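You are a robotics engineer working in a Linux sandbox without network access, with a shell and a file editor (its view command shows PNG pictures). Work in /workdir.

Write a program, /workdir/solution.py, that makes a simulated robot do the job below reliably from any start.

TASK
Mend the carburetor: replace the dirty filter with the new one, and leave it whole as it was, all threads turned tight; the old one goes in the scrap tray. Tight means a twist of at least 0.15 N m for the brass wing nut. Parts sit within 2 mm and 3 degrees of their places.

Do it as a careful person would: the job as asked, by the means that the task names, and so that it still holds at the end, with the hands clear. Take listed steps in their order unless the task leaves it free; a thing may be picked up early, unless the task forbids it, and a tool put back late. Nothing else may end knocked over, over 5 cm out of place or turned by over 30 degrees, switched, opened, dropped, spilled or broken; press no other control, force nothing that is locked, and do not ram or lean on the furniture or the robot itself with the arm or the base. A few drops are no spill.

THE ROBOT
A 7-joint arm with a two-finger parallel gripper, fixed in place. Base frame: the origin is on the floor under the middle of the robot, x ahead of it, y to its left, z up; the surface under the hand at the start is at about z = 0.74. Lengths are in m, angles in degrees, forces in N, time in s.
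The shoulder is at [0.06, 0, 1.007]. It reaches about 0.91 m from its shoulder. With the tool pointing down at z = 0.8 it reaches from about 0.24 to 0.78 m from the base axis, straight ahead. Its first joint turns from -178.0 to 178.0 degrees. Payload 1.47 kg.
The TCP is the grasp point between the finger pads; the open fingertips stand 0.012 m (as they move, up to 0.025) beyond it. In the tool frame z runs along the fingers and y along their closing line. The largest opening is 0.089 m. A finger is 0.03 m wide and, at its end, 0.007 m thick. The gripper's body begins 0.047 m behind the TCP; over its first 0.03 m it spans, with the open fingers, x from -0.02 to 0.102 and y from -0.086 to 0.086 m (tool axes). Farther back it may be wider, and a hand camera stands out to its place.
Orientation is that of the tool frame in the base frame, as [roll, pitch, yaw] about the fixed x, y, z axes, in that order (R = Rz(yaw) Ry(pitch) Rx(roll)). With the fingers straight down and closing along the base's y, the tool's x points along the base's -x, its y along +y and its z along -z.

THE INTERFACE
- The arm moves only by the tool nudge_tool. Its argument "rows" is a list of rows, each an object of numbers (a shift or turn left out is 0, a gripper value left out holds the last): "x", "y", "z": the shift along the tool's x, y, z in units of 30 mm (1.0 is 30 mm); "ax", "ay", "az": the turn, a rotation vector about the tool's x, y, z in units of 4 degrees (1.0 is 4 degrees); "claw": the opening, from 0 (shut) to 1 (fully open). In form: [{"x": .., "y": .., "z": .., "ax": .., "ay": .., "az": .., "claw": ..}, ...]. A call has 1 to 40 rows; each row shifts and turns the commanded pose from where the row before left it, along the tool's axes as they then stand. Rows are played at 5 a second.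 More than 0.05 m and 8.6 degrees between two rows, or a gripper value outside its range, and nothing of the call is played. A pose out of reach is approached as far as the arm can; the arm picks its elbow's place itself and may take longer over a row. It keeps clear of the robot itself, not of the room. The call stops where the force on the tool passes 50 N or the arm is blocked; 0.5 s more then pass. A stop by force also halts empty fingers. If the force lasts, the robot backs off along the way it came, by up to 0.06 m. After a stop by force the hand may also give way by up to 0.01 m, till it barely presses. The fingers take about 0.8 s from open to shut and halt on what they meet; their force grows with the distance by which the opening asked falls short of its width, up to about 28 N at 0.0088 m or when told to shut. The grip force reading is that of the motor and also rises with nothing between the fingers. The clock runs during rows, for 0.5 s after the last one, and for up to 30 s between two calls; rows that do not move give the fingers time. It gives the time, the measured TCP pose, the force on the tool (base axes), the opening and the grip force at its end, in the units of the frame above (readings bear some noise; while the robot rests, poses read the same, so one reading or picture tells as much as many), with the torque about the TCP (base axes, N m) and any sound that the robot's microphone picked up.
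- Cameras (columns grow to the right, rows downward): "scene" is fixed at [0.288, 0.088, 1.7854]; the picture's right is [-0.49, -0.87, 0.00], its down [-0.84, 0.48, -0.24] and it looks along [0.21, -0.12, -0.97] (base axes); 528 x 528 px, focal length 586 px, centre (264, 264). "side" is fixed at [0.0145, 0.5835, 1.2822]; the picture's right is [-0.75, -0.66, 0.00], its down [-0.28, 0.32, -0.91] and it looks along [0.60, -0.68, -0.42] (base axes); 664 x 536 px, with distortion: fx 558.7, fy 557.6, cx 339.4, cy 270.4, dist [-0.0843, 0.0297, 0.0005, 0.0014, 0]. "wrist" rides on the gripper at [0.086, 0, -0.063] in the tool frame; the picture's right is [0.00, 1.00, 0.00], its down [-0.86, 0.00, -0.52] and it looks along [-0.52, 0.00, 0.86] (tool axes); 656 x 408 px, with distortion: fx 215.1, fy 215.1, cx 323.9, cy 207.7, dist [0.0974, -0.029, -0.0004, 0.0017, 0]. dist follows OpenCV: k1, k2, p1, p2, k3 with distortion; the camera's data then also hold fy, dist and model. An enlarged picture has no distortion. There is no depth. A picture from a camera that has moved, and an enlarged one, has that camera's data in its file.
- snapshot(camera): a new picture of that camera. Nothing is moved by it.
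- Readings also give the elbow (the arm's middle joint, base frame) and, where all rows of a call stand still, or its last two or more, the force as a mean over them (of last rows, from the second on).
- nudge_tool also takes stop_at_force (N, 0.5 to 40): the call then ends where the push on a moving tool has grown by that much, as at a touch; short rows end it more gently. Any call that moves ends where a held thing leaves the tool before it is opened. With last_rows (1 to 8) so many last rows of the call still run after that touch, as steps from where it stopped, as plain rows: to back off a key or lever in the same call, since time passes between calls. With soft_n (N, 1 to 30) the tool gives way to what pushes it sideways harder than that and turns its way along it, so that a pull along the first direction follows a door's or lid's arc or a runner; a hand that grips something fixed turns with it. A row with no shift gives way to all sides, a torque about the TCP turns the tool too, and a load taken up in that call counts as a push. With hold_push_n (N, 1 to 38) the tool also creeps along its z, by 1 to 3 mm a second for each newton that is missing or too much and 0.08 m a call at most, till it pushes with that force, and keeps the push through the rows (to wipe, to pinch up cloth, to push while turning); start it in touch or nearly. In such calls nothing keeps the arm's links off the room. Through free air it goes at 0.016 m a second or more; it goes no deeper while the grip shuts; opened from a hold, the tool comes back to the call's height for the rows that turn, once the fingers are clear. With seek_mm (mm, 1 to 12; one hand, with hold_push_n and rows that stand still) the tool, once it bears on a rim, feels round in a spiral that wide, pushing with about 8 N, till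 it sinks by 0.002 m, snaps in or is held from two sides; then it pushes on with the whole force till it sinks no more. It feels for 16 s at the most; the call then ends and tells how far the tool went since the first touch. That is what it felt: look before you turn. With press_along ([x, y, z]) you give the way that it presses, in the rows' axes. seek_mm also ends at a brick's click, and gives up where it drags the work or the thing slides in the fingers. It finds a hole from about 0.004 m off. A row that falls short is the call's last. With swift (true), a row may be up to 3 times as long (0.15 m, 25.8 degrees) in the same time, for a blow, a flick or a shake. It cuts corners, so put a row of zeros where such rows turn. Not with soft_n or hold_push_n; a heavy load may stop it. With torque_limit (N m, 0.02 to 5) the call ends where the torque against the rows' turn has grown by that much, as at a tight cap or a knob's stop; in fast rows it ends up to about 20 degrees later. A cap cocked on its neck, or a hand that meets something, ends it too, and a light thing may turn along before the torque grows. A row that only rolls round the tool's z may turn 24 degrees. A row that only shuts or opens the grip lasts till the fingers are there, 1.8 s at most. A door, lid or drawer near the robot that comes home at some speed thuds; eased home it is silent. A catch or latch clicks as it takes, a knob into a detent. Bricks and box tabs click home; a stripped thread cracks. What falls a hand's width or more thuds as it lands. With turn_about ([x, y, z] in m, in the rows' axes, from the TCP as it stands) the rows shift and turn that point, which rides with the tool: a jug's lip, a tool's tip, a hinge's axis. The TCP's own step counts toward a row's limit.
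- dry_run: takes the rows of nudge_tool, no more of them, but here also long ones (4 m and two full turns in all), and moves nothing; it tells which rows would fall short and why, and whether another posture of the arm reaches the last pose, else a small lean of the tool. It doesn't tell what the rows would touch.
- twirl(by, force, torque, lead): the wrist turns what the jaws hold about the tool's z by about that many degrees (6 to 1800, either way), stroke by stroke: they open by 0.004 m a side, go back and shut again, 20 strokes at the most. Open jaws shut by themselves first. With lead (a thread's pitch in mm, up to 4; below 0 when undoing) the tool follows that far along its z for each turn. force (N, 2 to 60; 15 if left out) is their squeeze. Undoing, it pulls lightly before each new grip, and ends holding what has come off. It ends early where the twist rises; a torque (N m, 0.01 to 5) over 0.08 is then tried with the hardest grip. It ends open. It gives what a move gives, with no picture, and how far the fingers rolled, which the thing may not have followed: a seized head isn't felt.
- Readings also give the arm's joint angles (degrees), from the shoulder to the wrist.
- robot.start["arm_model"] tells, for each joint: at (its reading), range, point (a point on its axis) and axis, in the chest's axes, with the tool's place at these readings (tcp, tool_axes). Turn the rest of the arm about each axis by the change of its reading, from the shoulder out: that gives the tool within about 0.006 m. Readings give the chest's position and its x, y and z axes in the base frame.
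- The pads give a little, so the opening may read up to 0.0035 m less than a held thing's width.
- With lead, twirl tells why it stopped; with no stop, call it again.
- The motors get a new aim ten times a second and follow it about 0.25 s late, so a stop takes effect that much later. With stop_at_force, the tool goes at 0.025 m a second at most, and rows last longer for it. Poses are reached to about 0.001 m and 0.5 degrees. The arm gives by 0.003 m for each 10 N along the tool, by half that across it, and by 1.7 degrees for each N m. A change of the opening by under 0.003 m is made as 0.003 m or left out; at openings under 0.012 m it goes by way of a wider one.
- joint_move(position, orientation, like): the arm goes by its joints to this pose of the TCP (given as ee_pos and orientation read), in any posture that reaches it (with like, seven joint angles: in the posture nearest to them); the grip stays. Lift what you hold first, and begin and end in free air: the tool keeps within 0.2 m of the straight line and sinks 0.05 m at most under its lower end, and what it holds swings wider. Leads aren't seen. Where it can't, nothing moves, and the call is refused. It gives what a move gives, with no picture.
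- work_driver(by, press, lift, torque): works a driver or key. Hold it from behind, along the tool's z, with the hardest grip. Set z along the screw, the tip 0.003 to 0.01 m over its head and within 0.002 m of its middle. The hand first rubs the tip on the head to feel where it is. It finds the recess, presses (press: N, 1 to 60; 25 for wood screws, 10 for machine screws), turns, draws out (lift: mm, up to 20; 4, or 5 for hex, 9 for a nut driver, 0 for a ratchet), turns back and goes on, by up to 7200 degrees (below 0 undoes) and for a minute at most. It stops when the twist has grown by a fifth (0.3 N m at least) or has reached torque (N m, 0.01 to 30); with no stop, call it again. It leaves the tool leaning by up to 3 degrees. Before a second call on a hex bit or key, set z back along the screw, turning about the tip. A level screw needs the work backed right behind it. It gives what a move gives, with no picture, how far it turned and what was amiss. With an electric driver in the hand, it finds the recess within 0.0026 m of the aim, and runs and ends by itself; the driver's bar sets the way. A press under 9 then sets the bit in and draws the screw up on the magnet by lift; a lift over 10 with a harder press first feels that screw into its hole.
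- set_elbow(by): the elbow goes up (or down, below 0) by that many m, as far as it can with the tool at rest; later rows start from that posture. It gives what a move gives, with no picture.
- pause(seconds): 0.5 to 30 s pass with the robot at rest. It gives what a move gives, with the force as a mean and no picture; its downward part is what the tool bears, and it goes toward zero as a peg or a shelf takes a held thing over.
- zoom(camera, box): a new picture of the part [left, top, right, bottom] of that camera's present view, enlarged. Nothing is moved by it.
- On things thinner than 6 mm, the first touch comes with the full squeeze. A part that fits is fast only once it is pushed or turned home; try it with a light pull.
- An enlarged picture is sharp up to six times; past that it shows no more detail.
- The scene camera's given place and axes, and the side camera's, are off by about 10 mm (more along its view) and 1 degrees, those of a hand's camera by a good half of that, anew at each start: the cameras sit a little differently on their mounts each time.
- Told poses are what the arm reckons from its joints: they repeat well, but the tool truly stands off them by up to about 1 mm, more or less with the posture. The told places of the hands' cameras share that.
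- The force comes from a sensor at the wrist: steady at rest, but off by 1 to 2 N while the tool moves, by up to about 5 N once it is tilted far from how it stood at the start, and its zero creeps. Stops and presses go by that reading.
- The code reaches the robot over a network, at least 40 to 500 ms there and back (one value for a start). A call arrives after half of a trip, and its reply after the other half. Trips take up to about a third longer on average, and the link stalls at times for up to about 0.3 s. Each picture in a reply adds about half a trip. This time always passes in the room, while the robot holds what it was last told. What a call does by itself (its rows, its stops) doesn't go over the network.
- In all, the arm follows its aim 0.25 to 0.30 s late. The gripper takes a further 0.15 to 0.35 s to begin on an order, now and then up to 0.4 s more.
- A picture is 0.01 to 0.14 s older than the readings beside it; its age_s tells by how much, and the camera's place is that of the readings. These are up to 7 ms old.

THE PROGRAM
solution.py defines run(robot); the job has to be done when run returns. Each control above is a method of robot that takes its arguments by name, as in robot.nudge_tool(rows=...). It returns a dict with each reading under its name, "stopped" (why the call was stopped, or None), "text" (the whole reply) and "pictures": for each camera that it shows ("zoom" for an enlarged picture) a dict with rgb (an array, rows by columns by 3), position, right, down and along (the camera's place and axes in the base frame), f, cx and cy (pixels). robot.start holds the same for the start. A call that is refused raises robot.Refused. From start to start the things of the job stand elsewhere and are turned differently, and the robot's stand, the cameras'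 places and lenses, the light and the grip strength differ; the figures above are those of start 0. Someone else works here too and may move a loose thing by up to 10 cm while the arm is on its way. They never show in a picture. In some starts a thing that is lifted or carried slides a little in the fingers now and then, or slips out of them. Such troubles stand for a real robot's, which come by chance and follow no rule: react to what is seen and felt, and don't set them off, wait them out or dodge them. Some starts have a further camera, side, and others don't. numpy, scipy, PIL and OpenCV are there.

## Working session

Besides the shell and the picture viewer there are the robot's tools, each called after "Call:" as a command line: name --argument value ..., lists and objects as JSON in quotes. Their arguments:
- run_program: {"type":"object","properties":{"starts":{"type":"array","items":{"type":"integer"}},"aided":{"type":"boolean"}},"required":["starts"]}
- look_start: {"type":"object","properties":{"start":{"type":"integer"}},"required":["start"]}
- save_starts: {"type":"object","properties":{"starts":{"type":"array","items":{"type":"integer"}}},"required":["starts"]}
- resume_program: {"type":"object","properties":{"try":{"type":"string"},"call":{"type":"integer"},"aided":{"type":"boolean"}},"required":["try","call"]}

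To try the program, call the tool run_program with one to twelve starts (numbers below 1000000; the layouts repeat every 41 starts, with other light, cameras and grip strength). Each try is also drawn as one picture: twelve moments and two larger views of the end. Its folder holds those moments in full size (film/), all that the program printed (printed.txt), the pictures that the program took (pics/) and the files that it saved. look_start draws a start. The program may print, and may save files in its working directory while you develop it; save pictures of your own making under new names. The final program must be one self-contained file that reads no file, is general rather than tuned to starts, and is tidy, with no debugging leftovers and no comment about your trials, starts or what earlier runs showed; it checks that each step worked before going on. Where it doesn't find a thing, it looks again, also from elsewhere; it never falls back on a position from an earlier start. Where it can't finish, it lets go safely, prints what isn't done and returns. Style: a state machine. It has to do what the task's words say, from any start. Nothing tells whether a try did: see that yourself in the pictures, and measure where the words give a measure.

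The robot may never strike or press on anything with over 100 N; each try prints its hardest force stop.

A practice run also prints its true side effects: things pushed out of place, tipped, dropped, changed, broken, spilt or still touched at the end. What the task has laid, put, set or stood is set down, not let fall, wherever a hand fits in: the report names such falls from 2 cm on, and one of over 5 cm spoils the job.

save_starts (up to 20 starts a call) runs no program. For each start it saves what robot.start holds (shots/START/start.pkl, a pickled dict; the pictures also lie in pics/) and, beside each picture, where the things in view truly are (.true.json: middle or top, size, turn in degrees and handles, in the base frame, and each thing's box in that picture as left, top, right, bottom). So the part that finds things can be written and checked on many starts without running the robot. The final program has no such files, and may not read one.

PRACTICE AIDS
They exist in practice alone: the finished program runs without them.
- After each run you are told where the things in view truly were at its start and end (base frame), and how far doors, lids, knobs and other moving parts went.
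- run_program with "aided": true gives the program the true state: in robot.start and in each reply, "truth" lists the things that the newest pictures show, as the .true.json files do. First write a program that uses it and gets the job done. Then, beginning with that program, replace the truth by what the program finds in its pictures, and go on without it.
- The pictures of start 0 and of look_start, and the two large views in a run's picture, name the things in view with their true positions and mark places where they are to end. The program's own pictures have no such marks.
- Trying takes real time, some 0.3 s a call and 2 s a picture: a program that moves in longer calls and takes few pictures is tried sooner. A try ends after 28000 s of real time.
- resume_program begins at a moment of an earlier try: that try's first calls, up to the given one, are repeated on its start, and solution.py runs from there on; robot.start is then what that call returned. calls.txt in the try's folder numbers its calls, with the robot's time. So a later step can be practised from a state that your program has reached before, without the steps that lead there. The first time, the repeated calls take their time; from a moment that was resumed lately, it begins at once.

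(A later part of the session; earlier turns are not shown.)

View /workdir/view/m.png

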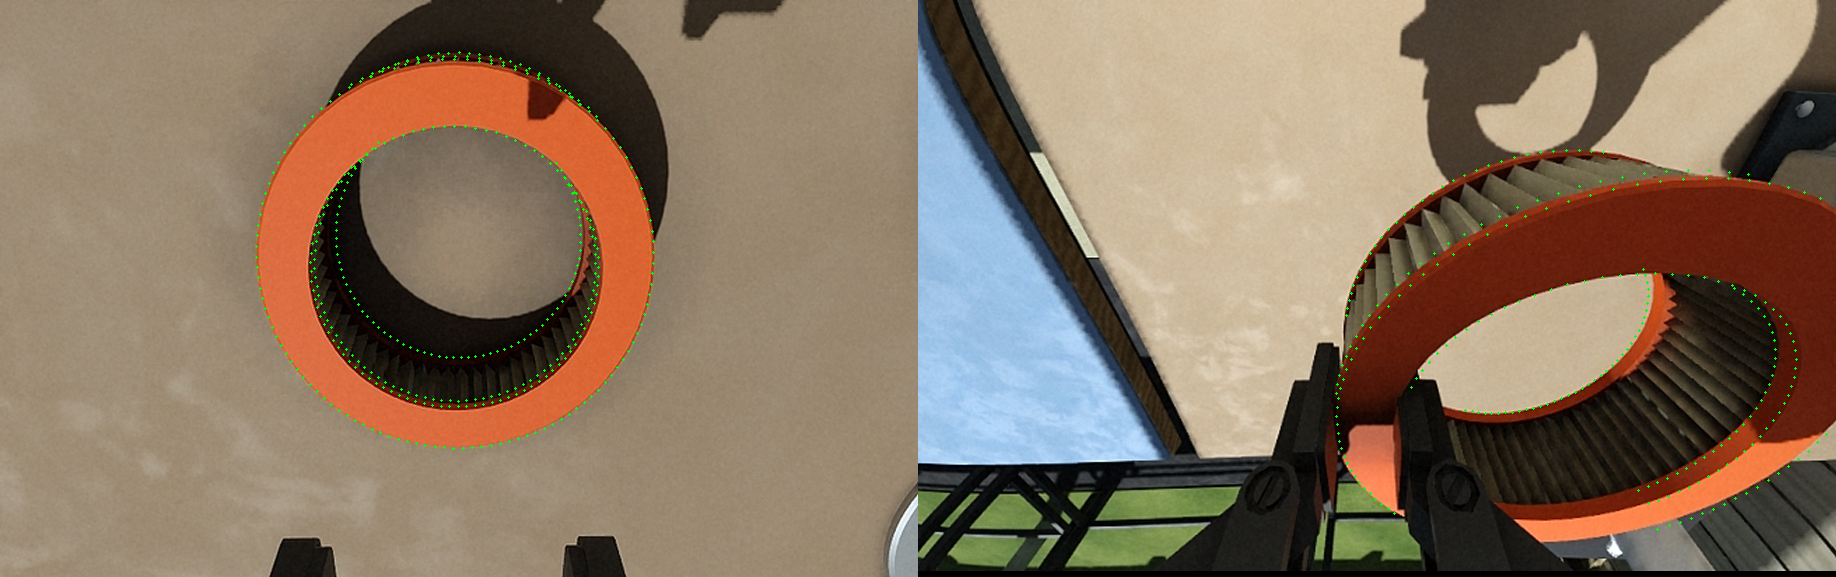

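```bash
cd /workdir && ls && wc -l src/* && cat src/00_head.py src/10_geometry.py src/20_shapes.py src/25_hand.py
```

```text
dev.py
exp.py
lib.py
montage.py
mounts.pkl
pics
runs
shots
solution.py
src
start0
t1.py
t2.py
t3.py
t4.py
t5.py
view
vm.py
   12 src/00_head.py
   72 src/10_geometry.py
   89 src/20_shapes.py
   20 src/25_hand.py
  150 src/30_view.py
  343 total
"""Replace the air filter of a carburetor with one arm and its wrist camera.

A state machine takes the wing nut, the cover and the dirty filter off, puts the
new filter in and builds the air cleaner up again. Parts are located by fitting
their outlines to pictures, on the bench as well as in the hand.
Lengths are in metres, angles in degrees and forces in newtons.
"""
import cv2
import numpy as np
from scipy.spatial.transform import Rotation

UP = np.array([0.0, 0.0, 1.0])


# ------------------------------------------------------------------ geometry

def unit(v):
    v = np.asarray(v, float)
    return v / np.maximum(np.linalg.norm(v, axis=-1, keepdims=True), 1e-12)


def flat(v):
    return np.asarray(v, float) * [1, 1, 0]


def at_height(point, z):
    return np.array([point[0], point[1], z], float)


def level(angle):
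    """The horizontal unit vector at this bearing."""
    return np.array([np.cos(np.radians(angle)), np.sin(np.radians(angle)), 0.0])


def bearing(v):
    return float(np.degrees(np.arctan2(v[1], v[0])))


def wrap(angle, period=360):
    return (angle + period / 2) % period - period / 2


def turn(axis, angle):
    return Rotation.from_rotvec(unit(axis) * np.radians(angle)).as_matrix()


def angle_between(a, b):
    return float(np.degrees(np.arccos(np.clip(unit(a) @ unit(b), -1, 1))))


def swing(a, b):
    """The shortest rotation that takes direction a to direction b."""
    axis = np.cross(a, b)
    return turn(axis, angle_between(a, b)) if np.linalg.norm(axis) > 1e-9 else np.eye(3)


class Pose:
    def __init__(self, p=(0, 0, 0), R=None):
        self.p = np.array(p, float)
        self.R = np.eye(3) if R is None else np.array(R, float)

    def __matmul__(self, other):
        return Pose(self.apply(other.p), self.R @ other.R)

    def apply(self, points):
        return np.asarray(points) @ self.R.T + self.p

    def inverse(self):
        return Pose(-self.R.T @ self.p, self.R.T)

    def shifted(self, by):
        return Pose(self.p + by, self.R)

    def twisted(self, twist):
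        """Shifted and turned about its own origin by six numbers in outer axes."""
        return Pose(self.p + twist[:3], Rotation.from_rotvec(twist[3:]).as_matrix() @ self.R)

    @property
    def axis(self):
        return self.R[:, 2]

    @property
    def tilt(self):
        return angle_between(self.axis, UP)


# --------------------------------------------------------------------- parts

class Lathed:
    """A round part, given in millimetres about its own z axis.

    `rings` are its circular edges (radius, height), `solids` hide what lies behind
    them (inner radius, outer radius below, outer radius above, bottom, top) and
    `walls` are cylinders whose two contour lines count (radius, bottom, top).
    """

    def __init__(self, rings, solids, walls=()):
        self.solids = np.array(solids) / 1000
        self.walls = np.array(walls).reshape(-1, 3) / 1000
        points, tangents = [], []
        for radius, height in np.array(rings) / 1000:
            ways = np.array([level(a) for a in np.linspace(0, 360, int(40 + 1100 * radius), False)])
            points.append(ways * radius + UP * height)
            tangents.append(np.cross(UP, ways))
        self.points, self.tangents = np.vstack(points), np.vstack(tangents)

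    def contains(self, points):
        r, z = np.hypot(points[..., 0], points[..., 1]), points[..., 2]
        inside = np.zeros(r.shape, bool)
        for inner, below, above, bottom, top in self.solids:
            outer = below + (above - below) * (z - bottom) / (top - bottom)
            inside |= (z > bottom) & (z < top) & (r < outer - 1e-4) & (r > inner + 1e-4 * np.sign(inner))
        return inside

    def edges(self, eye):
        """The edge points and their tangents that can be seen from `eye`."""
        points, tangents = [self.points], [self.tangents]
        for radius, bottom, top in self.walls:
            half = np.degrees(np.arccos(min(1, radius / max(np.hypot(*eye[:2]), 1e-9))))
            heights = np.linspace(bottom, top, 10)[1:-1, None]
            for side in (-half, half):
                points.append(level(bearing(eye) + side) * radius + UP * heights)
                tangents.append(np.tile(UP, (len(heights), 1)))
        points, tangents = np.vstack(points), np.vstack(tangents)
        depths = np.geomspace(0.0004, 0.06, 22)[:, None]
        hidden = self.contains(points[:, None] + unit(eye - points)[:, None] * depths).any(1)
        return points[~hidden], tangents[~hidden]


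class WingNut(Lathed):
    """The nut stands on z = 0 with its wings along x."""

    WING = np.array([(5.6, 1.4), (10.1, 2.8), (16, 8.3), (16.8, 13.8),
                     (14.2, 17), (9.9, 16.4), (5.6, 9)]) / 1000
    HALF_THICKNESS = 0.0014

    def __init__(self):
        super().__init__([(6.2, 9), (3.75, 9), (6.4, 0.2), (3.75, 0)],
                         [(3.2, 6.5, 6.5, 0, 9)], [(6.5, 0, 9)])
        points, tangents = [self.points], [self.tangents]
        self.lumps = [np.array([level(a) * 0.0065 + UP * z
                                for a in range(0, 360, 20) for z in (0, 0.009)])]
        for side in (-1, 1):
            faces = [np.array([(side * x, y, z) for x, z in self.WING])
                     for y in (-self.HALF_THICKNESS, self.HALF_THICKNESS)]
            self.lumps.append(np.vstack(faces))
            lines = [pair for face in faces for pair in zip(face, face[1:])]
            for a, b in lines + list(zip(*faces))[1:-1]:
                along = np.linspace(a, b, int(np.linalg.norm(b - a) / 0.0009) + 2)[1:-1]
                points.append(along)
                tangents.append(np.tile(unit(b - a), (len(along), 1)))
        self.points, self.tangents = np.vstack(points), np.vstack(tangents)
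        self.corners = np.vstack(self.lumps)

    def contains(self, points):
        inside = np.abs(points[..., 1]) < self.HALF_THICKNESS - 1e-4
        x, z = np.abs(points[..., 0]), points[..., 2]
        for a, b in zip(self.WING, np.roll(self.WING, -1, 0)):
            way = unit(b - a)
            inside &= way[0] * (z - a[1]) - way[1] * (x - a[0]) > 1e-4
        return inside | super().contains(points)


# The cover's origin is the middle of its flat top; a filter's is that of its upper face.
COVER_RINGS = [(72.65, 0), (74.85, -2.5), (74.85, -7), (24, 0), (21, 2.5), (21, 11.9), (20, 13)]
COVER_SOLIDS = [(0, 75, 75, -7, -2.5), (0, 75, 72.6, -2.5, 0), (0, 24, 21, 0, 2.5),
                (0, 21, 21, 2.5, 12), (0, 21, 20, 12, 13)]
COVER = Lathed(COVER_RINGS + [(3.5, 13)], COVER_SOLIDS)
CLOSED_CLEANER = Lathed(COVER_RINGS + [(6.2, 22), (3.75, 22), (2, 21.1)],
                        COVER_SOLIDS + [(3.2, 6.5, 6.5, 13, 22)])
FILTER_RINGS = [(69.3, 0), (70, -4), (50.5, 0), (50, -4), (70, -45), (50, -45)]
FILTER = Lathed(FILTER_RINGS, [(50, 70, 70, -4, 0), (52, 68, 68, -41, -4), (50, 70, 70, -45, -41)])
NUT = WingNut()


def tip_reach(width):
    """How far the fingertips stand beyond the TCP at this opening."""
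    return float(np.interp(width, [0, 0.012, 0.02, 0.04, 0.06, 0.075, 0.089],
                           [0.0241, 0.025, 0.025, 0.0239, 0.0208, 0.017, 0.012]))


def finger_boxes(width):
    """Both fingers as boxes (low corner, high corner) in the tool frame."""
    tip, gap = tip_reach(width), width / 2
    boxes = []
    for side in (-1, 1):
        for inner, outer, half, back, front in ((gap, gap + 0.008, 0.011, tip - 0.008, tip),
                                                (gap, gap + 0.008, 0.015, tip - 0.02, tip - 0.008),
                                                (gap, gap + 0.016, 0.015, tip - 0.05, tip - 0.02),
                                                (gap - 0.002, gap + 0.04, 0.02, -0.05, tip - 0.05)):
            ys = sorted((side * inner, side * outer))
            boxes.append((np.array([-half, ys[0], back]), np.array([half, ys[1], front])))
    return boxes
```

```bash
cd /workdir && cat src/30_view.py dev.py t2.py t5.py
```

```text
# -------------------------------------------------------------------- vision

class View:
    """One picture and its camera. `mount` corrects the camera's told place."""

    def __init__(self, picture, mount=None, fingers=()):
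        self.rgb = picture["rgb"]
        u, _, vt = np.linalg.svd(np.array([picture[k] for k in ("right", "down", "along")]).T)
        self.told = Pose(picture["position"], u @ vt)
        self.camera = self.told @ (mount or Pose())
        self.focal = np.array([picture["f"], picture.get("fy", picture["f"])])
        self.centre = np.array([picture["cx"], picture["cy"]]) - 0.5
        self.dist = picture.get("dist")
        self.size = np.array(self.rgb.shape[1::-1])
        self.fingers = fingers
        self._slopes = None

    def project(self, points, camera=None):
        camera = camera or self.camera
        local = (np.asarray(points) - camera.p) @ camera.R
        xy = local[..., :2] / np.maximum(local[..., 2:], 1e-3)
        if self.dist is not None:
            k1, k2, p1, p2, _ = self.dist
            x, y = xy[..., 0], xy[..., 1]
            r2 = np.minimum(x * x + y * y, 3.5)
            gain = 1 + k1 * r2 + k2 * r2 * r2
            xy = np.stack([x * gain + 2 * p1 * x * y + p2 * (r2 + 2 * x * x),
                           y * gain + 2 * p2 * x * y + p1 * (r2 + 2 * y * y)], -1)
        return xy * self.focal + self.centre

    def on_plane(self, pixels, z):
        """Where the rays of these pixels of an undistorted picture meet height z."""
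        xy = (np.asarray(pixels, float) - self.centre) / self.focal
        rays = np.concatenate([xy, np.ones_like(xy[..., :1])], -1) @ self.camera.R.T
        return self.camera.p + rays * (z - self.camera.p[2]) / rays[..., 2:]

    def pixel_size(self, point):
        return float((np.asarray(point) - self.camera.p) @ self.camera.axis / self.focal[0])

    def shows(self, points, margin=3):
        """Which points lie in the frame and are not behind a finger."""
        uv = self.project(points)
        seen = np.all((uv > margin) & (uv < self.size - margin), -1)
        for pose, low, high in self.fingers:
            eye, ends = pose.inverse().apply(self.camera.p), pose.inverse().apply(points)
            ray = ends - eye + 1e-12
            a, b = (low - eye) / ray, (high - eye) / ray
            enter, leave = np.minimum(a, b).max(-1), np.maximum(a, b).min(-1)
            seen &= ~((enter < leave) & (enter < 1) & (leave > 0))
        return seen

    @staticmethod
    def sample(image, uv):
        grid = uv.astype(np.float32)
        return cv2.remap(image, grid[..., 0], grid[..., 1], cv2.INTER_LINEAR)

    def edge_strength(self, uv, normals):
        """From 0 to 1: how clearly an edge runs across `normals` at the pixels `uv`."""
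        if self._slopes is None:
            image = cv2.GaussianBlur(np.log(self.rgb.astype(np.float32) + 25), (0, 0), 1.0)
            self._slopes = [cv2.Sobel(image, -1, dx, 1 - dx, scale=0.125) for dx in (1, 0)]
        gx, gy = (self.sample(slope, uv) for slope in self._slopes)
        nx, ny = normals[..., :1], normals[..., 1:]
        across = np.linalg.norm(gx * nx + gy * ny, axis=-1)
        along = np.linalg.norm(gx * ny - gy * nx, axis=-1)
        strength = np.maximum(across - 2 * along, 0)
        return strength / (strength + 0.025)


def model_edges(shape, pose, view):
    """The shape's visible edge points in its own frame, with pixels and normals."""
    points, tangents = shape.edges(pose.inverse().apply(view.camera.p))
    seen = view.shows(pose.apply(points))
    points, tangents = points[seen], tangents[seen]
    uv = view.project(pose.apply(points))
    run = unit(view.project(pose.apply(points + 1e-4 * tangents)) - uv)
    return points, uv, run[:, ::-1] * [1, -1]


def match_edges(view, uv, normals, spread):
    """For each model pixel, the offset to the likeliest edge and its weight."""
    steps = np.arange(-np.ceil(3 * spread) - 1, np.ceil(3 * spread) + 2)
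    lines = uv[:, None] + steps[:, None] * normals[:, None]
    profile = view.edge_strength(lines, normals[:, None])
    left, mid, right = profile[:, :-2], profile[:, 1:-1], profile[:, 2:]
    peak = (mid >= left) & (mid > right)
    offset = steps[1:-1] + 0.5 * (left - right) / np.minimum(left - 2 * mid + right, -1e-6) * peak
    weight = peak * mid * np.exp(-0.5 * (offset / spread) ** 2)
    best = np.arange(len(uv)), weight.argmax(1)
    return offset[best], weight[best]


def fit(shape, pose, views, sway, spread=0.0015, mount_sway=None):
    """Pull the shape's edges onto those in the views.

    `sway` holds how far each of the pose's six coordinates may plausibly be off
    (0 fixes it). With `mount_sway` the camera's mount is fitted too. Returns the
    pose and the share of the model's edges that the pictures support.
    """
    sway = np.concatenate([sway, np.zeros(6) if mount_sway is None else mount_sway])
    free = np.flatnonzero(sway)
    cameras = [view.camera for view in views]
    state, support = np.zeros(12), 0.0

    def placed(x, camera):
        return pose.twisted(x[:6]), camera @ Pose().twisted(x[6:])

    for step in range(14):
        rows, errors, weights = [], [], []
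        for view, camera in zip(views, cameras):
            now, view.camera = placed(state, camera)
            points, uv, normals = model_edges(shape, now, view)
            if len(points) < 10:
                continue
            pixels = max(1.0, spread * 0.75 ** step / view.pixel_size(now.p))
            offset, weight = match_edges(view, uv, normals, pixels)
            slopes = []
            for i in free:
                moved, eye = placed(state + 1e-5 * np.eye(12)[i], camera)
                slopes.append(((view.project(moved.apply(points), eye) - uv) * normals).sum(1))
            rows.append(np.array(slopes).T / 1e-5 / pixels)
            errors.append(offset / pixels)
            weights.append(weight)
        if not rows:
            return pose, 0.0
        J, error, weight = np.vstack(rows), np.concatenate(errors), np.concatenate(weights)
        prior = 4 / sway[free] ** 2
        state[free] += np.linalg.solve(J.T * weight @ J + np.diag(prior),
                                       J.T @ (weight * error) - prior * state[free])
        support = float(weight.mean())
    for view, camera in zip(views, cameras):
        view.camera = placed(state, camera)[1]
    return pose.twisted(state[:6]), support


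def scan(shape, pose, view, shifts):
    """The pose, shifted by whichever of `shifts` puts most of its edges on edges."""
    points, _, normals = model_edges(shape, pose, view)
    if len(points) < 10:
        return pose
    keep = slice(None, None, max(1, len(points) // 200))
    uv = view.project(pose.apply(points[keep]) + shifts[:, None])
    return pose.shifted(shifts[view.edge_strength(uv, normals[keep]).mean(1).argmax()])


def grid(reach, step):
    ticks = np.arange(-reach, reach + step / 2, step)
    return np.array([[x, y, 0.0] for x in ticks for y in ticks])
import glob,pickle,sys,time
for f in sorted(glob.glob('/workdir/src/[0-4]*.py')): exec(compile(open(f).read(),f,'exec'))
np.set_printoptions(precision=2,suppress=True,linewidth=200)
def load(f): return pickle.load(open(f,'rb'))
def tru(d,name):
    for o in d['truth'] or []:
        if o['name']==name: return o
def overlay(shape,pose,view,img=None,s=2,col=(0,255,0)):
    img=cv2.resize(view.rgb,None,fx=s,fy=s,interpolation=cv2.INTER_CUBIC) if img is None else img
    _,uv,_=model_edges(shape,pose,view)
    for u in uv: cv2.circle(img,tuple(np.round((u+0.5)*s-0.5).astype(int)),1,col,-1)
    return img
def sheet(imgs,cols,out='view/m.png'):
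    H=max(i.shape[0] for i in imgs);W=max(i.shape[1] for i in imgs)
    m=np.zeros((H*((len(imgs)+cols-1)//cols),W*cols,3),np.uint8)
    for k,i in enumerate(imgs): m[k//cols*H:k//cols*H+i.shape[0],k%cols*W:k%cols*W+i.shape[1]]=i
    cv2.imwrite(out,m[...,::-1])
def mountstr(m): return '%s mm %s deg'%(m.p*1000,np.degrees(Rotation.from_matrix(m.R).as_rotvec()))
M=pickle.load(open('/workdir/mounts.pkl','rb'))
def getview(f):
    d=load(f); m=M[f.rsplit('/',1)[0]]; tool=Pose(d['pos'],d['R'])
    return View(d['p'],Pose(*m[:2]),[(tool,a,b) for a,b in finger_boxes(d['w'])]),d,tool
def koff(f):
    r=f.rsplit('/',1)[0]; c=tru(load(sorted(glob.glob(r+'/*_cal.pkl'))[0]),'air cleaner cover')['centre']
    return flat(M[r][2]-c)
from dev import *
from scipy.optimize import least_squares
rings=[[72.65,0],[74.85,-2.5],[74.85,-7],[24,0],[21,2.5],[21,11.9],[20,13],[6.2,22],[3.75,22],[2,21.1]]
solids=[(0,75,75,-7,-2.5),(0,75,72.5,-2.5,0),(0,24,21,0,3),(0,21,21,3,12),(0,21,20,12,13),(3.2,6.5,6.5,13,22)]
def calib(d,S):
    fs=sorted(glob.glob(d+'/*_cal.pkl')+glob.glob(d+'/*_calnut.pkl')); D=[load(f) for f in fs]
    c=np.array(tru(D[0],'air cleaner cover')['centre'][:2]+[0.883])
    V=[View(x['p']) for x in D]; P=[]
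    for v in V:
        p=scan(S,Pose(c),v,grid(0.014,0.0007)); ray=unit(p.p-v.camera.p); p=scan(S,p,v,(grid(0.0012,0.0004)[:,None]+np.arange(-0.016,0.0161,0.001)[:,None]*ray).reshape(-1,3)); p,s=fit(S,p,[v],[.01,.01,.01,0,0,0]); P.append(p.p)
    def res(x):
        m=Pose().twisted(x[2:]); cc=np.array([x[0],x[1],0.883]); r=[x[2:5]/0.005,x[5:]/0.012]
        for v,p in zip(V,P):
            a=(v.told@m).inverse().apply(cc); b=v.told.inverse().apply(p)
            r.append((a[:2]/a[2]-b[:2]/b[2])*b[2]/0.0002); r.append([(a[2]-b[2])/0.001])
        return np.concatenate(r)
    x=least_squares(res,np.r_[c[:2],np.zeros(6)],loss='soft_l1').x
    m=Pose().twisted(x[2:]); V=[View(x['p'],m) for x in D]
    p=Pose([x[0],x[1],0.883])
    for sp in(0.0012,0.0006): p,s=fit(S,p,V,[.003,.003,0,0,0,0],sp,[.003]*3+[.01]*3)
    m=V[0].told.inverse()@V[0].camera
    return V,p,s,m,c
if __name__=='__main__':
  for it in (1,):
    S=Lathed(rings,solids); allv=[]; M={}
    for d in sorted(glob.glob('runs/012_*')):
        t=time.time(); V,p,s,m,c=calib(d,S); M[d]=(m.p,m.R,p.p)
        if it: print(d,(p.p-c)*1000,round(s,2),mountstr(m),round(time.time()-t,1))
        allv+=[(v,p) for v in V]
    pickle.dump(M,open('mounts.pkl','wb'))
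    for k,(r,h) in enumerate(rings):
        J=[];E=[];W=[]
        for v,p in allv:
            pts,uv,n=model_edges(Lathed([(r,h)],solids),p,v)
            if len(pts)<5: continue
            o,w=match_edges(v,uv,n,max(1.5,0.0003/v.pixel_size(p.p)))
            J.append(np.c_[((v.project(p.apply(pts+unit(flat(pts))*1e-3))-uv)*n).sum(1),((v.project(p.apply(pts+UP*1e-3))-uv)*n).sum(1)]);E.append(o);W.append(w)
        J=np.vstack(J);E=np.concatenate(E);W=np.concatenate(W)
        dx=np.linalg.solve(J.T*W@J+np.eye(2)*50,J.T@(W*E))
        if 0: print(rings[k],dx,round(W.mean(),2))
from dev import *
fs=sorted(glob.glob('runs/012_*/*newtable*')+glob.glob('runs/012_*/*newon*')+glob.glob('runs/012_*/*newhand*'))
allv=[];ims=[]
for f in fs:
    v,d,tool=getview(f); o=tru(d,'new filter')
    if o is None: continue
    g=Pose(np.array(o['centre'])+UP*0.0225+koff(f))
    p=scan(FILTER,g,v,grid(0.004,0.0005)); p,s=fit(FILTER,p,[v],[.005]*3+[.03,.03,0])
    print(f[14:-4],(p.p-g.p)*1000,'%.1f %.2f'%(p.tilt,s),end=' | ')
    if s>0.4: allv.append((v,p))
    if 'start3' in f and ('23' in f or '21' in f or '25' in f): ims.append(overlay(FILTER,p,v,s=1.4))
print()
sol=FILTER.solids*1000
for k,(r,h) in enumerate(FILTER_RINGS):
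    J=[];E=[];W=[]
    for v,p in allv:
        pts,uv,n=model_edges(Lathed([(r,h)],sol),p,v)
        if len(pts)<5: continue
        o,w=match_edges(v,uv,n,max(1.5,0.0008/v.pixel_size(p.p)))
        J.append(np.c_[((v.project(p.apply(pts+unit(flat(pts))*1e-3))-uv)*n).sum(1),((v.project(p.apply(pts+UP*1e-3))-uv)*n).sum(1)]);E.append(o);W.append(w)
    J=np.vstack(J);E=np.concatenate(E);W=np.concatenate(W)
    print((r,h),np.linalg.solve(J.T*W@J+np.eye(2)*5,J.T@(W*E)),round(W.mean(),2))
sheet(ims,2)
```

```bash
cd /workdir && cat lib.py exp.py; ls runs
```

```text
import numpy as np, pickle
from scipy.spatial.transform import Rotation as Rot
np.set_printoptions(precision=4,suppress=True,linewidth=200)
def R_of(o): return Rot.from_euler('xyz',o,degrees=True).as_matrix()
def down(yaw): return Rot.from_euler('z',yaw,degrees=True).as_matrix()@np.diag([-1.,1,-1])
def proj(p,X):
    d=np.array(X)-p['position']; z=d@p['along']
    return np.array([p['cx']+p['f']*(d@p['right'])/z,p['cy']+p['f']*(d@p['down'])/z])
LOG=open('log.txt','w')
def log(*a): print(*a,file=LOG,flush=True)
class Quit(Exception): pass
class Arm:
    def __init__(s,robot):
        s.robot=robot; s.r=robot.start if 'ee_pos' in robot.start else robot.pause(seconds=0.5); s.sync()
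        s.wcam=(np.array([0.086,0,-0.063]),np.array([[0,1,0],[-0.856,0,-0.517],[-0.517,0,0.856]]))
    def sync(s):
        s.p=np.array(s.r['ee_pos']); s.R=R_of(s.r['orientation'])
    @property
    def pos(s): return np.array(s.r['ee_pos'])
    def show(s,tag=''):
        r=s.r
        extra=[l for l in r['text'].split('\n') if not l.split(':')[0] in('t','ee_pos','orientation','contact_force','wrist_torque','width','finger_force','joint angles','elbow','chest position','chest axes',"joints allow a turn about the tool's z of")]
        log(tag,int(r['t']),r['ee_pos'],'F',r['contact_force'],'T',r['wrist_torque'],'w',r['width'],[e[:40] for e in extra if not e.startswith('mean force')] or '', (r['stopped'] or '')[:0])
    def go(s,p,R=None,claw=None,step=0.03,tail=0,**kw):
        p=np.array(p,float); R=s.R if R is None else R
        rv=Rot.from_matrix(s.R.T@R).as_rotvec()
        n=max(1,int(np.ceil(max(np.linalg.norm(p-s.p)/step,np.degrees(np.linalg.norm(rv))/8))))
        rows=[];Rc=s.R
        for i in range(n):
            d=Rc.T@(p-s.p)/n/0.03; a=np.degrees(rv)/n/4
            row=dict(x=d[0],y=d[1],z=d[2],ax=a[0],ay=a[1],az=a[2])
            if claw is not None: row['claw']=claw
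            rows.append({k:float(v) for k,v in row.items()}); Rc=Rc@Rot.from_rotvec(rv/n).as_matrix()
        rows+=[{'x':0.0}]*tail
        p0=s.p
        s.r=s.robot.nudge_tool(rows=rows,**kw); s.p=p; s.R=R
        if s.r['stopped']:
            if 'measured one' in s.r['stopped']: s.sync()
            else: d=p-p0; s.p=p0+d*((s.pos-p0)@d)/(d@d+1e-12)
            if 'as was asked' not in s.r['stopped']:
                s.show('!!'); raise Quit(s.r['stopped'])
        return s.r
    def roll(s,deg,dz=0,step=24,**kw):
        n=int(np.ceil(abs(deg)/step))
        s.r=s.robot.nudge_tool(rows=[dict(az=deg/n/4,z=dz/n/0.03)]*n,**kw)
        s.R=s.R@Rot.from_euler('z',deg,degrees=True).as_matrix(); s.p=s.p+s.R[:,2]*dz
        if s.r['stopped']: s.sync()
    def claw(s,w):
        s.r=s.robot.nudge_tool(rows=[{'claw':float(np.clip(w/0.089,0,1))}])
    def zoom(s,X,half=55,cam='wrist'):
        if cam=='wrist':
            R=R_of(s.r['orientation']); A=s.wcam[1]@R.T
            p=dict(position=s.pos+R@s.wcam[0],right=A[0],down=A[1],along=A[2],f=215.1,cx=324,cy=208); W,H=656,408
        else:
            p=s.robot.start['pictures'][cam] if cam in s.robot.start['pictures'] else s.robot.snapshot(camera=cam)['pictures'][cam]; H,W=p['rgb'].shape[:2]
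        u=proj(p,X); hh=half*H/W
        u=np.clip(u,[half,hh],[W-half,H-hh])
        q=s.robot.zoom(camera=cam,box=[int(u[0]-half),int(u[1]-hh),int(u[0]+half),int(u[1]+hh)]); s.truth=q.get('truth')
        return q['pictures']['zoom']

    def settle(s,n=3):
        p,R=s.p.copy(),s.R.copy()
        for i in range(n):
            e=s.pos-s.p; er=Rot.from_matrix(R_of(s.r['orientation'])@s.R.T).as_rotvec()
            if np.linalg.norm(e)<0.0005 and np.degrees(np.linalg.norm(er))<0.25: break
            s.p=s.p+0.6*e; s.R=Rot.from_rotvec(0.6*er).as_matrix()@s.R
            s.go(p,R)
    def pic(s,tag,X=None,half=55,cam='wrist'):
        if X is None: q=s.robot.snapshot(camera=cam); p=q['pictures'][cam]; s.truth=q.get('truth')
        else: p=s.zoom(X,half,cam)
        s.n=getattr(s,'n',0)+1
        pickle.dump(dict(truth=s.truth,p=p,pos=s.pos,R=R_of(s.r['orientation']),w=s.r['width']),open('v%02d_%s.pkl'%(s.n,tag),'wb'))
        return p
def truth(robot,name):
    for cam in('wrist','side','scene'):
        for o in robot.snapshot(camera=cam).get('truth',[]):
            if o['name']==name: return o

def run(robot):
    try: main(robot)
    except Quit as e: print('QUIT',e)
NUT,COV,OLD,NEW='brass wing nut','air cleaner cover','dirty filter','new filter'
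def main(robot):
    a=Arm(robot); Z=np.array([0,0,1.])
    T={o['name']:o for o in robot.start['truth']}
    c=np.array(T[COV]['centre'][:2]+[0]); ny=T[NUT]['yaw']+90
    def tr(name):
        for o in a.truth or []:
            if o['name']==name: return o
        return truth(robot,name)
    def rel(name,tag):
        o=tr(name); R=R_of(a.r['orientation']); d=R.T@(np.array(o['centre'])-a.pos)
        log('REL',tag,np.round(d*1000,1),'yaw',round((o['yaw']-a.r['orientation'][2])%180),'tilt',o['tilt'],'w',a.r['width']); return np.array(o['centre'])-a.pos
    def xy(name):
        o=tr(name); log('AT',name,o['centre'],o['yaw'],o['tilt']); return np.array(o['centre'][:2]+[0])
    def carry(name,pts):
        for p,R in pts:
            try: a.go(p,R)
            except Quit:
                a.r=robot.pause(seconds=1); a.truth=None; log('DROP',name,a.pos,tr(name)); print('drop',name); raise
    a.r=robot.joint_move(position=[0.45,0,1.12],orientation=[180,0,0],like=[0,0,0,90,0,90,0]); a.p=np.array([0.45,0,1.12]); a.R=down(180); a.show('home'); log(a.r['joint angles'])
    a.pic('survey'); a.pic('scene',cam='scene')
    a.go(c+Z*1.0,down(135+ny),claw=1); a.settle()
    for y in (135,225,315):
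        if y>135: a.roll(-90)
        a.pic('cal',c+Z*0.885,170)
    a.go(c+Z*0.95)
    for y in (270,180,90):
        a.roll(45 if y==270 else 90)
        a.pic('cal',c+Z*0.885,220); a.pic('calnut',c+Z*0.9,55)
    a.claw(0.05)
    a.go(c+Z*0.9225,step=0.01); a.settle()
    a.claw(0); a.show('grip')
    tq=[]
    for k in range(8): a.roll(-4); tq.append(a.r['wrist_torque'][2])
    log('break',tq)
    a.roll(-148,-0.0005)
    for i in range(20):
        p=a.p.copy()
        if i>9:
            a.go(p+Z*0.004,step=0.001,stop_at_force=4)
            if not a.r['stopped']: break
            a.go(p)
        a.claw(0.05)
        a.roll(180)
        a.claw(0)
        a.roll(-180,-0.0005)
    a.go(a.p+Z*0.02,step=0.005); a.show('up %d'%i)
    a.pic('nuthand',a.pos-Z*0.018,55); rel(NUT,'nut0')
    Rn=Rot.from_euler('z',ny,degrees=True).as_matrix()
    ns=c+Rn@[-0.17,-0.17,0]
    try:
        carry(NUT,[(ns+Z*0.95,down(180)),(ns+Z*0.78,None)]); a.pic('nuthand',a.pos-Z*0.018,55); rel(NUT,'nut1')
        a.go(ns+Z*0.755,step=0.002,stop_at_force=2); a.show('nut down')
    except Quit:
        a.go(a.p*[1,1,0]+Z*0.96,down(180),claw=0.5); a.truth=None; ns=xy(NUT); a.go(ns+Z*0.96); a.pic('nutdropfar',ns+Z*0.75,55); a.go(ns+Z*0.93)
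    a.claw(0.04); a.go(ns+Z*max(0.81,a.p[2])); a.pic('nuttable',ns+Z*0.75,55); xy(NUT)
    a.go(ns+Z*0.96); a.go(c+Z*0.96,down(180),claw=0.06/0.089)
    a.pic('stud',c+Z*0.9,55)
    a.go(c+Z*(0.8855+0.0239),step=0.01); a.settle(); a.claw(0); a.show('cover grip')
    a.go(a.p+Z*0.04,step=0.004,stop_at_force=15); a.show('cover up')
    a.pic('coverhand',a.pos-Z*0.025,240); rel(COV,'cov0')
    cs=c+Rn@[-0.2,-0.04,0]
    carry(COV,[(a.p+Z*0.02,None),(cs+Z*0.97,None),(cs+Z*0.79,None)]); a.pic('coverhand',a.pos-Z*0.025,240); rel(COV,'cov1')
    a.go(cs+Z*0.76,step=0.002,stop_at_force=3); a.show('cover down')
    a.claw(0.06); a.go(cs+Z*0.86); a.pic('covertable',cs+Z*0.745,170); xy(COV)
    a.go(cs+Z*0.98); a.go(c+Z*0.98); a.pic('dirty',c+Z*0.88,170)
    g=c+[0,-0.06,0]
    a.go(g+Z*0.93,claw=0.042/0.089); a.go(g+Z*0.88,step=0.005,stop_at_force=6); a.claw(0); a.show('grip dirty')
    a.go(g+Z*0.96,step=0.005,stop_at_force=20); a.show('dirty up'); a.pic('dirtyhand'); rel(OLD,'old0')
    t=c+Rn@[0,-0.26,0]+[0,-0.06,0]
    carry(OLD,[(t+Z*0.96,None),(t+Z*0.825,None)]); a.pic('dirtyhand'); rel(OLD,'old1'); a.go(t+Z*0.76,step=0.002,stop_at_force=3); a.show('dirty down')
    a.claw(0.036); a.go(t+Z*0.96); a.pic('tray'); xy(OLD)
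    f=xy(NEW)
    a.go(f+Z*0.96); a.pic('newtable',f+Z*0.785,150); f=xy(NEW)
    g=f+[0,0.06,0]
    a.go(g+Z*0.96);a.go(g+Z*0.85,claw=0.045/0.089); a.pic('newtable');f=xy(NEW); g=f+[0,0.06,0]; a.go(g+Z*0.85); a.go(g+Z*0.785,step=0.005,stop_at_force=6); a.claw(0); a.show('grip new')
    carry(NEW,[(g+Z*0.96,None)]); a.pic('newhand'); rel(NEW,'new0')
    g=c+[0,0.06,0]
    carry(NEW,[(g+Z*0.96,None),(g+Z*0.905,None)]); a.settle(); a.pic('newhand'); d=rel(NEW,'new1'); g=c-d*[1,1,0]; a.go(g+Z*0.905); a.go(g+Z*0.87,step=0.002,stop_at_force=4); a.show('new down')
    a.claw(0.04); a.go(g+Z*0.98); a.go(c+Z*0.98); a.pic('newon',c+Z*0.88,170); xy(NEW)
    a.go(cs+Z*0.98,claw=0.06/0.089); a.pic('covertable',cs+Z*0.745,170); cs=xy(COV); a.go(cs+Z*0.98); a.go(cs+Z*0.80); a.go(cs+Z*0.7735,step=0.01); a.claw(0); a.show('grip cover')
    carry(COV,[(cs+Z*0.96,None),(c+Z*0.96,None),(c+Z*0.945,None)]); a.settle(); a.pic('coverhand',a.pos-Z*0.025,240); d=rel(COV,'cov2'); g=c-d*[1,1,0]; a.go(g+Z*0.945)
    a.go(g+Z*0.90,step=0.002,stop_at_force=4); a.show('cover down')
    a.claw(0.06); a.go(c+Z*0.96); a.pic('stud',c+Z*0.9,55); a.pic('coveron',c+Z*0.885,200); xy(COV)
    a.go(ns+Z*0.96); a.pic('nutfar',ns+Z*0.75,110); ns=xy(NUT); o=tr(NUT)
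    if o['tilt']>5: return
    y=(o['yaw']+90)%180+90
    a.go(ns+Z*0.96,down(y),claw=0.03/0.089); a.go(ns+Z*0.80); a.pic('nuttable',ns+Z*0.75,55); a.go(ns+Z*0.7665,step=0.01); a.claw(0); a.show('grip nut'); a.pic('nuthand',a.pos-Z*0.018,55); rel(NUT,'nut2')
    carry(NUT,[(ns+Z*0.95,None),(c+Z*0.95,down(270+ny)),(c+Z*0.94,None)]); a.settle(); a.pic('nuthand',a.pos-Z*0.022,55); d=rel(NUT,'nut3')
    g=c-d*[1,1,0]; a.go(g+Z*0.94); a.go(g+Z*0.92,step=0.001,stop_at_force=3); a.show('nut on'); a.pic('nuton',a.pos-Z*0.022,55); xy(NUT)
003_start0
004_start0
005_start0
006_start0
007_start0
008_start0
009_start1
009_start2
009_start3
009_start4
010_start1
010_start2
010_start3
011_start4
012_start1
012_start2
012_start3
012_start5
012_start6
012_start7
012_start8
012_start9
```

```bash
cd /workdir && ls runs/012_start3/ && cat vm.py montage.py && python3 vm.py 3 600 runs/012_start3/v01* runs/012_start3/v02* runs/012_start3/v03* runs/012_start3/v06* runs/012_start3/v07* runs/012_start3/v12* runs/012_start3/v14* runs/012_start3/v15* runs/012_start3/v16*
```

```text
calls.txt
film
film.png
log.txt
pics
printed.txt
solution.py
v01_survey.pkl
v02_scene.pkl
v03_cal.pkl
v04_cal.pkl
v05_cal.pkl
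v06_cal.pkl
v07_calnut.pkl
v08_cal.pkl
v09_calnut.pkl
v10_cal.pkl
v11_calnut.pkl
v12_nuthand.pkl
v13_nuthand.pkl
v14_nuttable.pkl
v15_stud.pkl
v16_coverhand.pkl
v17_coverhand.pkl
v18_covertable.pkl
v19_dirty.pkl
v20_dirtyhand.pkl
v21_dirtyhand.pkl
v22_tray.pkl
v23_newtable.pkl
v24_newtable.pkl
v25_newhand.pkl
v26_newhand.pkl
v27_newon.pkl
v28_covertable.pkl
v29_coverhand.pkl
v30_stud.pkl
v31_coveron.pkl
v32_nutfar.pkl
v33_nuttable.pkl
v34_nuthand.pkl
v35_nuthand.pkl
v36_nuton.pkl
import sys,pickle,glob
from PIL import Image, ImageDraw
def vm(files,out='view/m.png',cols=3,w=None):
    ims=[Image.fromarray(pickle.load(open(f,'rb'))['p']['rgb']) for f in files]
    if w: ims=[i.resize((w,int(i.height*w/i.width))) for i in ims]
    W=max(i.width for i in ims);H=max(i.height for i in ims)
    m=Image.new('RGB',(W*cols,H*((len(ims)+cols-1)//cols)))
    for k,(i,f) in enumerate(zip(ims,files)):
        m.paste(i,((k%cols)*W,(k//cols)*H)); ImageDraw.Draw(m).text(((k%cols)*W+3,(k//cols)*H+3),f[-34:],fill=(0,255,0))
    m.save(out)
if __name__=='__main__': vm(sys.argv[3:],cols=int(sys.argv[1]),w=int(sys.argv[2]) or None)
import sys
from PIL import Image, ImageDraw
def montage(files,out,cols=3,w=None):
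    ims=[Image.open(f).convert('RGB') for f in files]
    if w: ims=[i.resize((w,int(i.height*w/i.width))) for i in ims]
    W=max(i.width for i in ims);H=max(i.height for i in ims)
    rows=(len(ims)+cols-1)//cols
    m=Image.new('RGB',(W*cols,H*rows))
    for k,(i,f) in enumerate(zip(ims,files)):
        m.paste(i,((k%cols)*W,(k//cols)*H)); ImageDraw.Draw(m).text(((k%cols)*W+3,(k//cols)*H+3),f[-34:],fill=(0,255,0))
    m.save(out)
if __name__=='__main__':
    montage(sys.argv[4:],sys.argv[1],int(sys.argv[2]),int(sys.argv[3]) or None)
```

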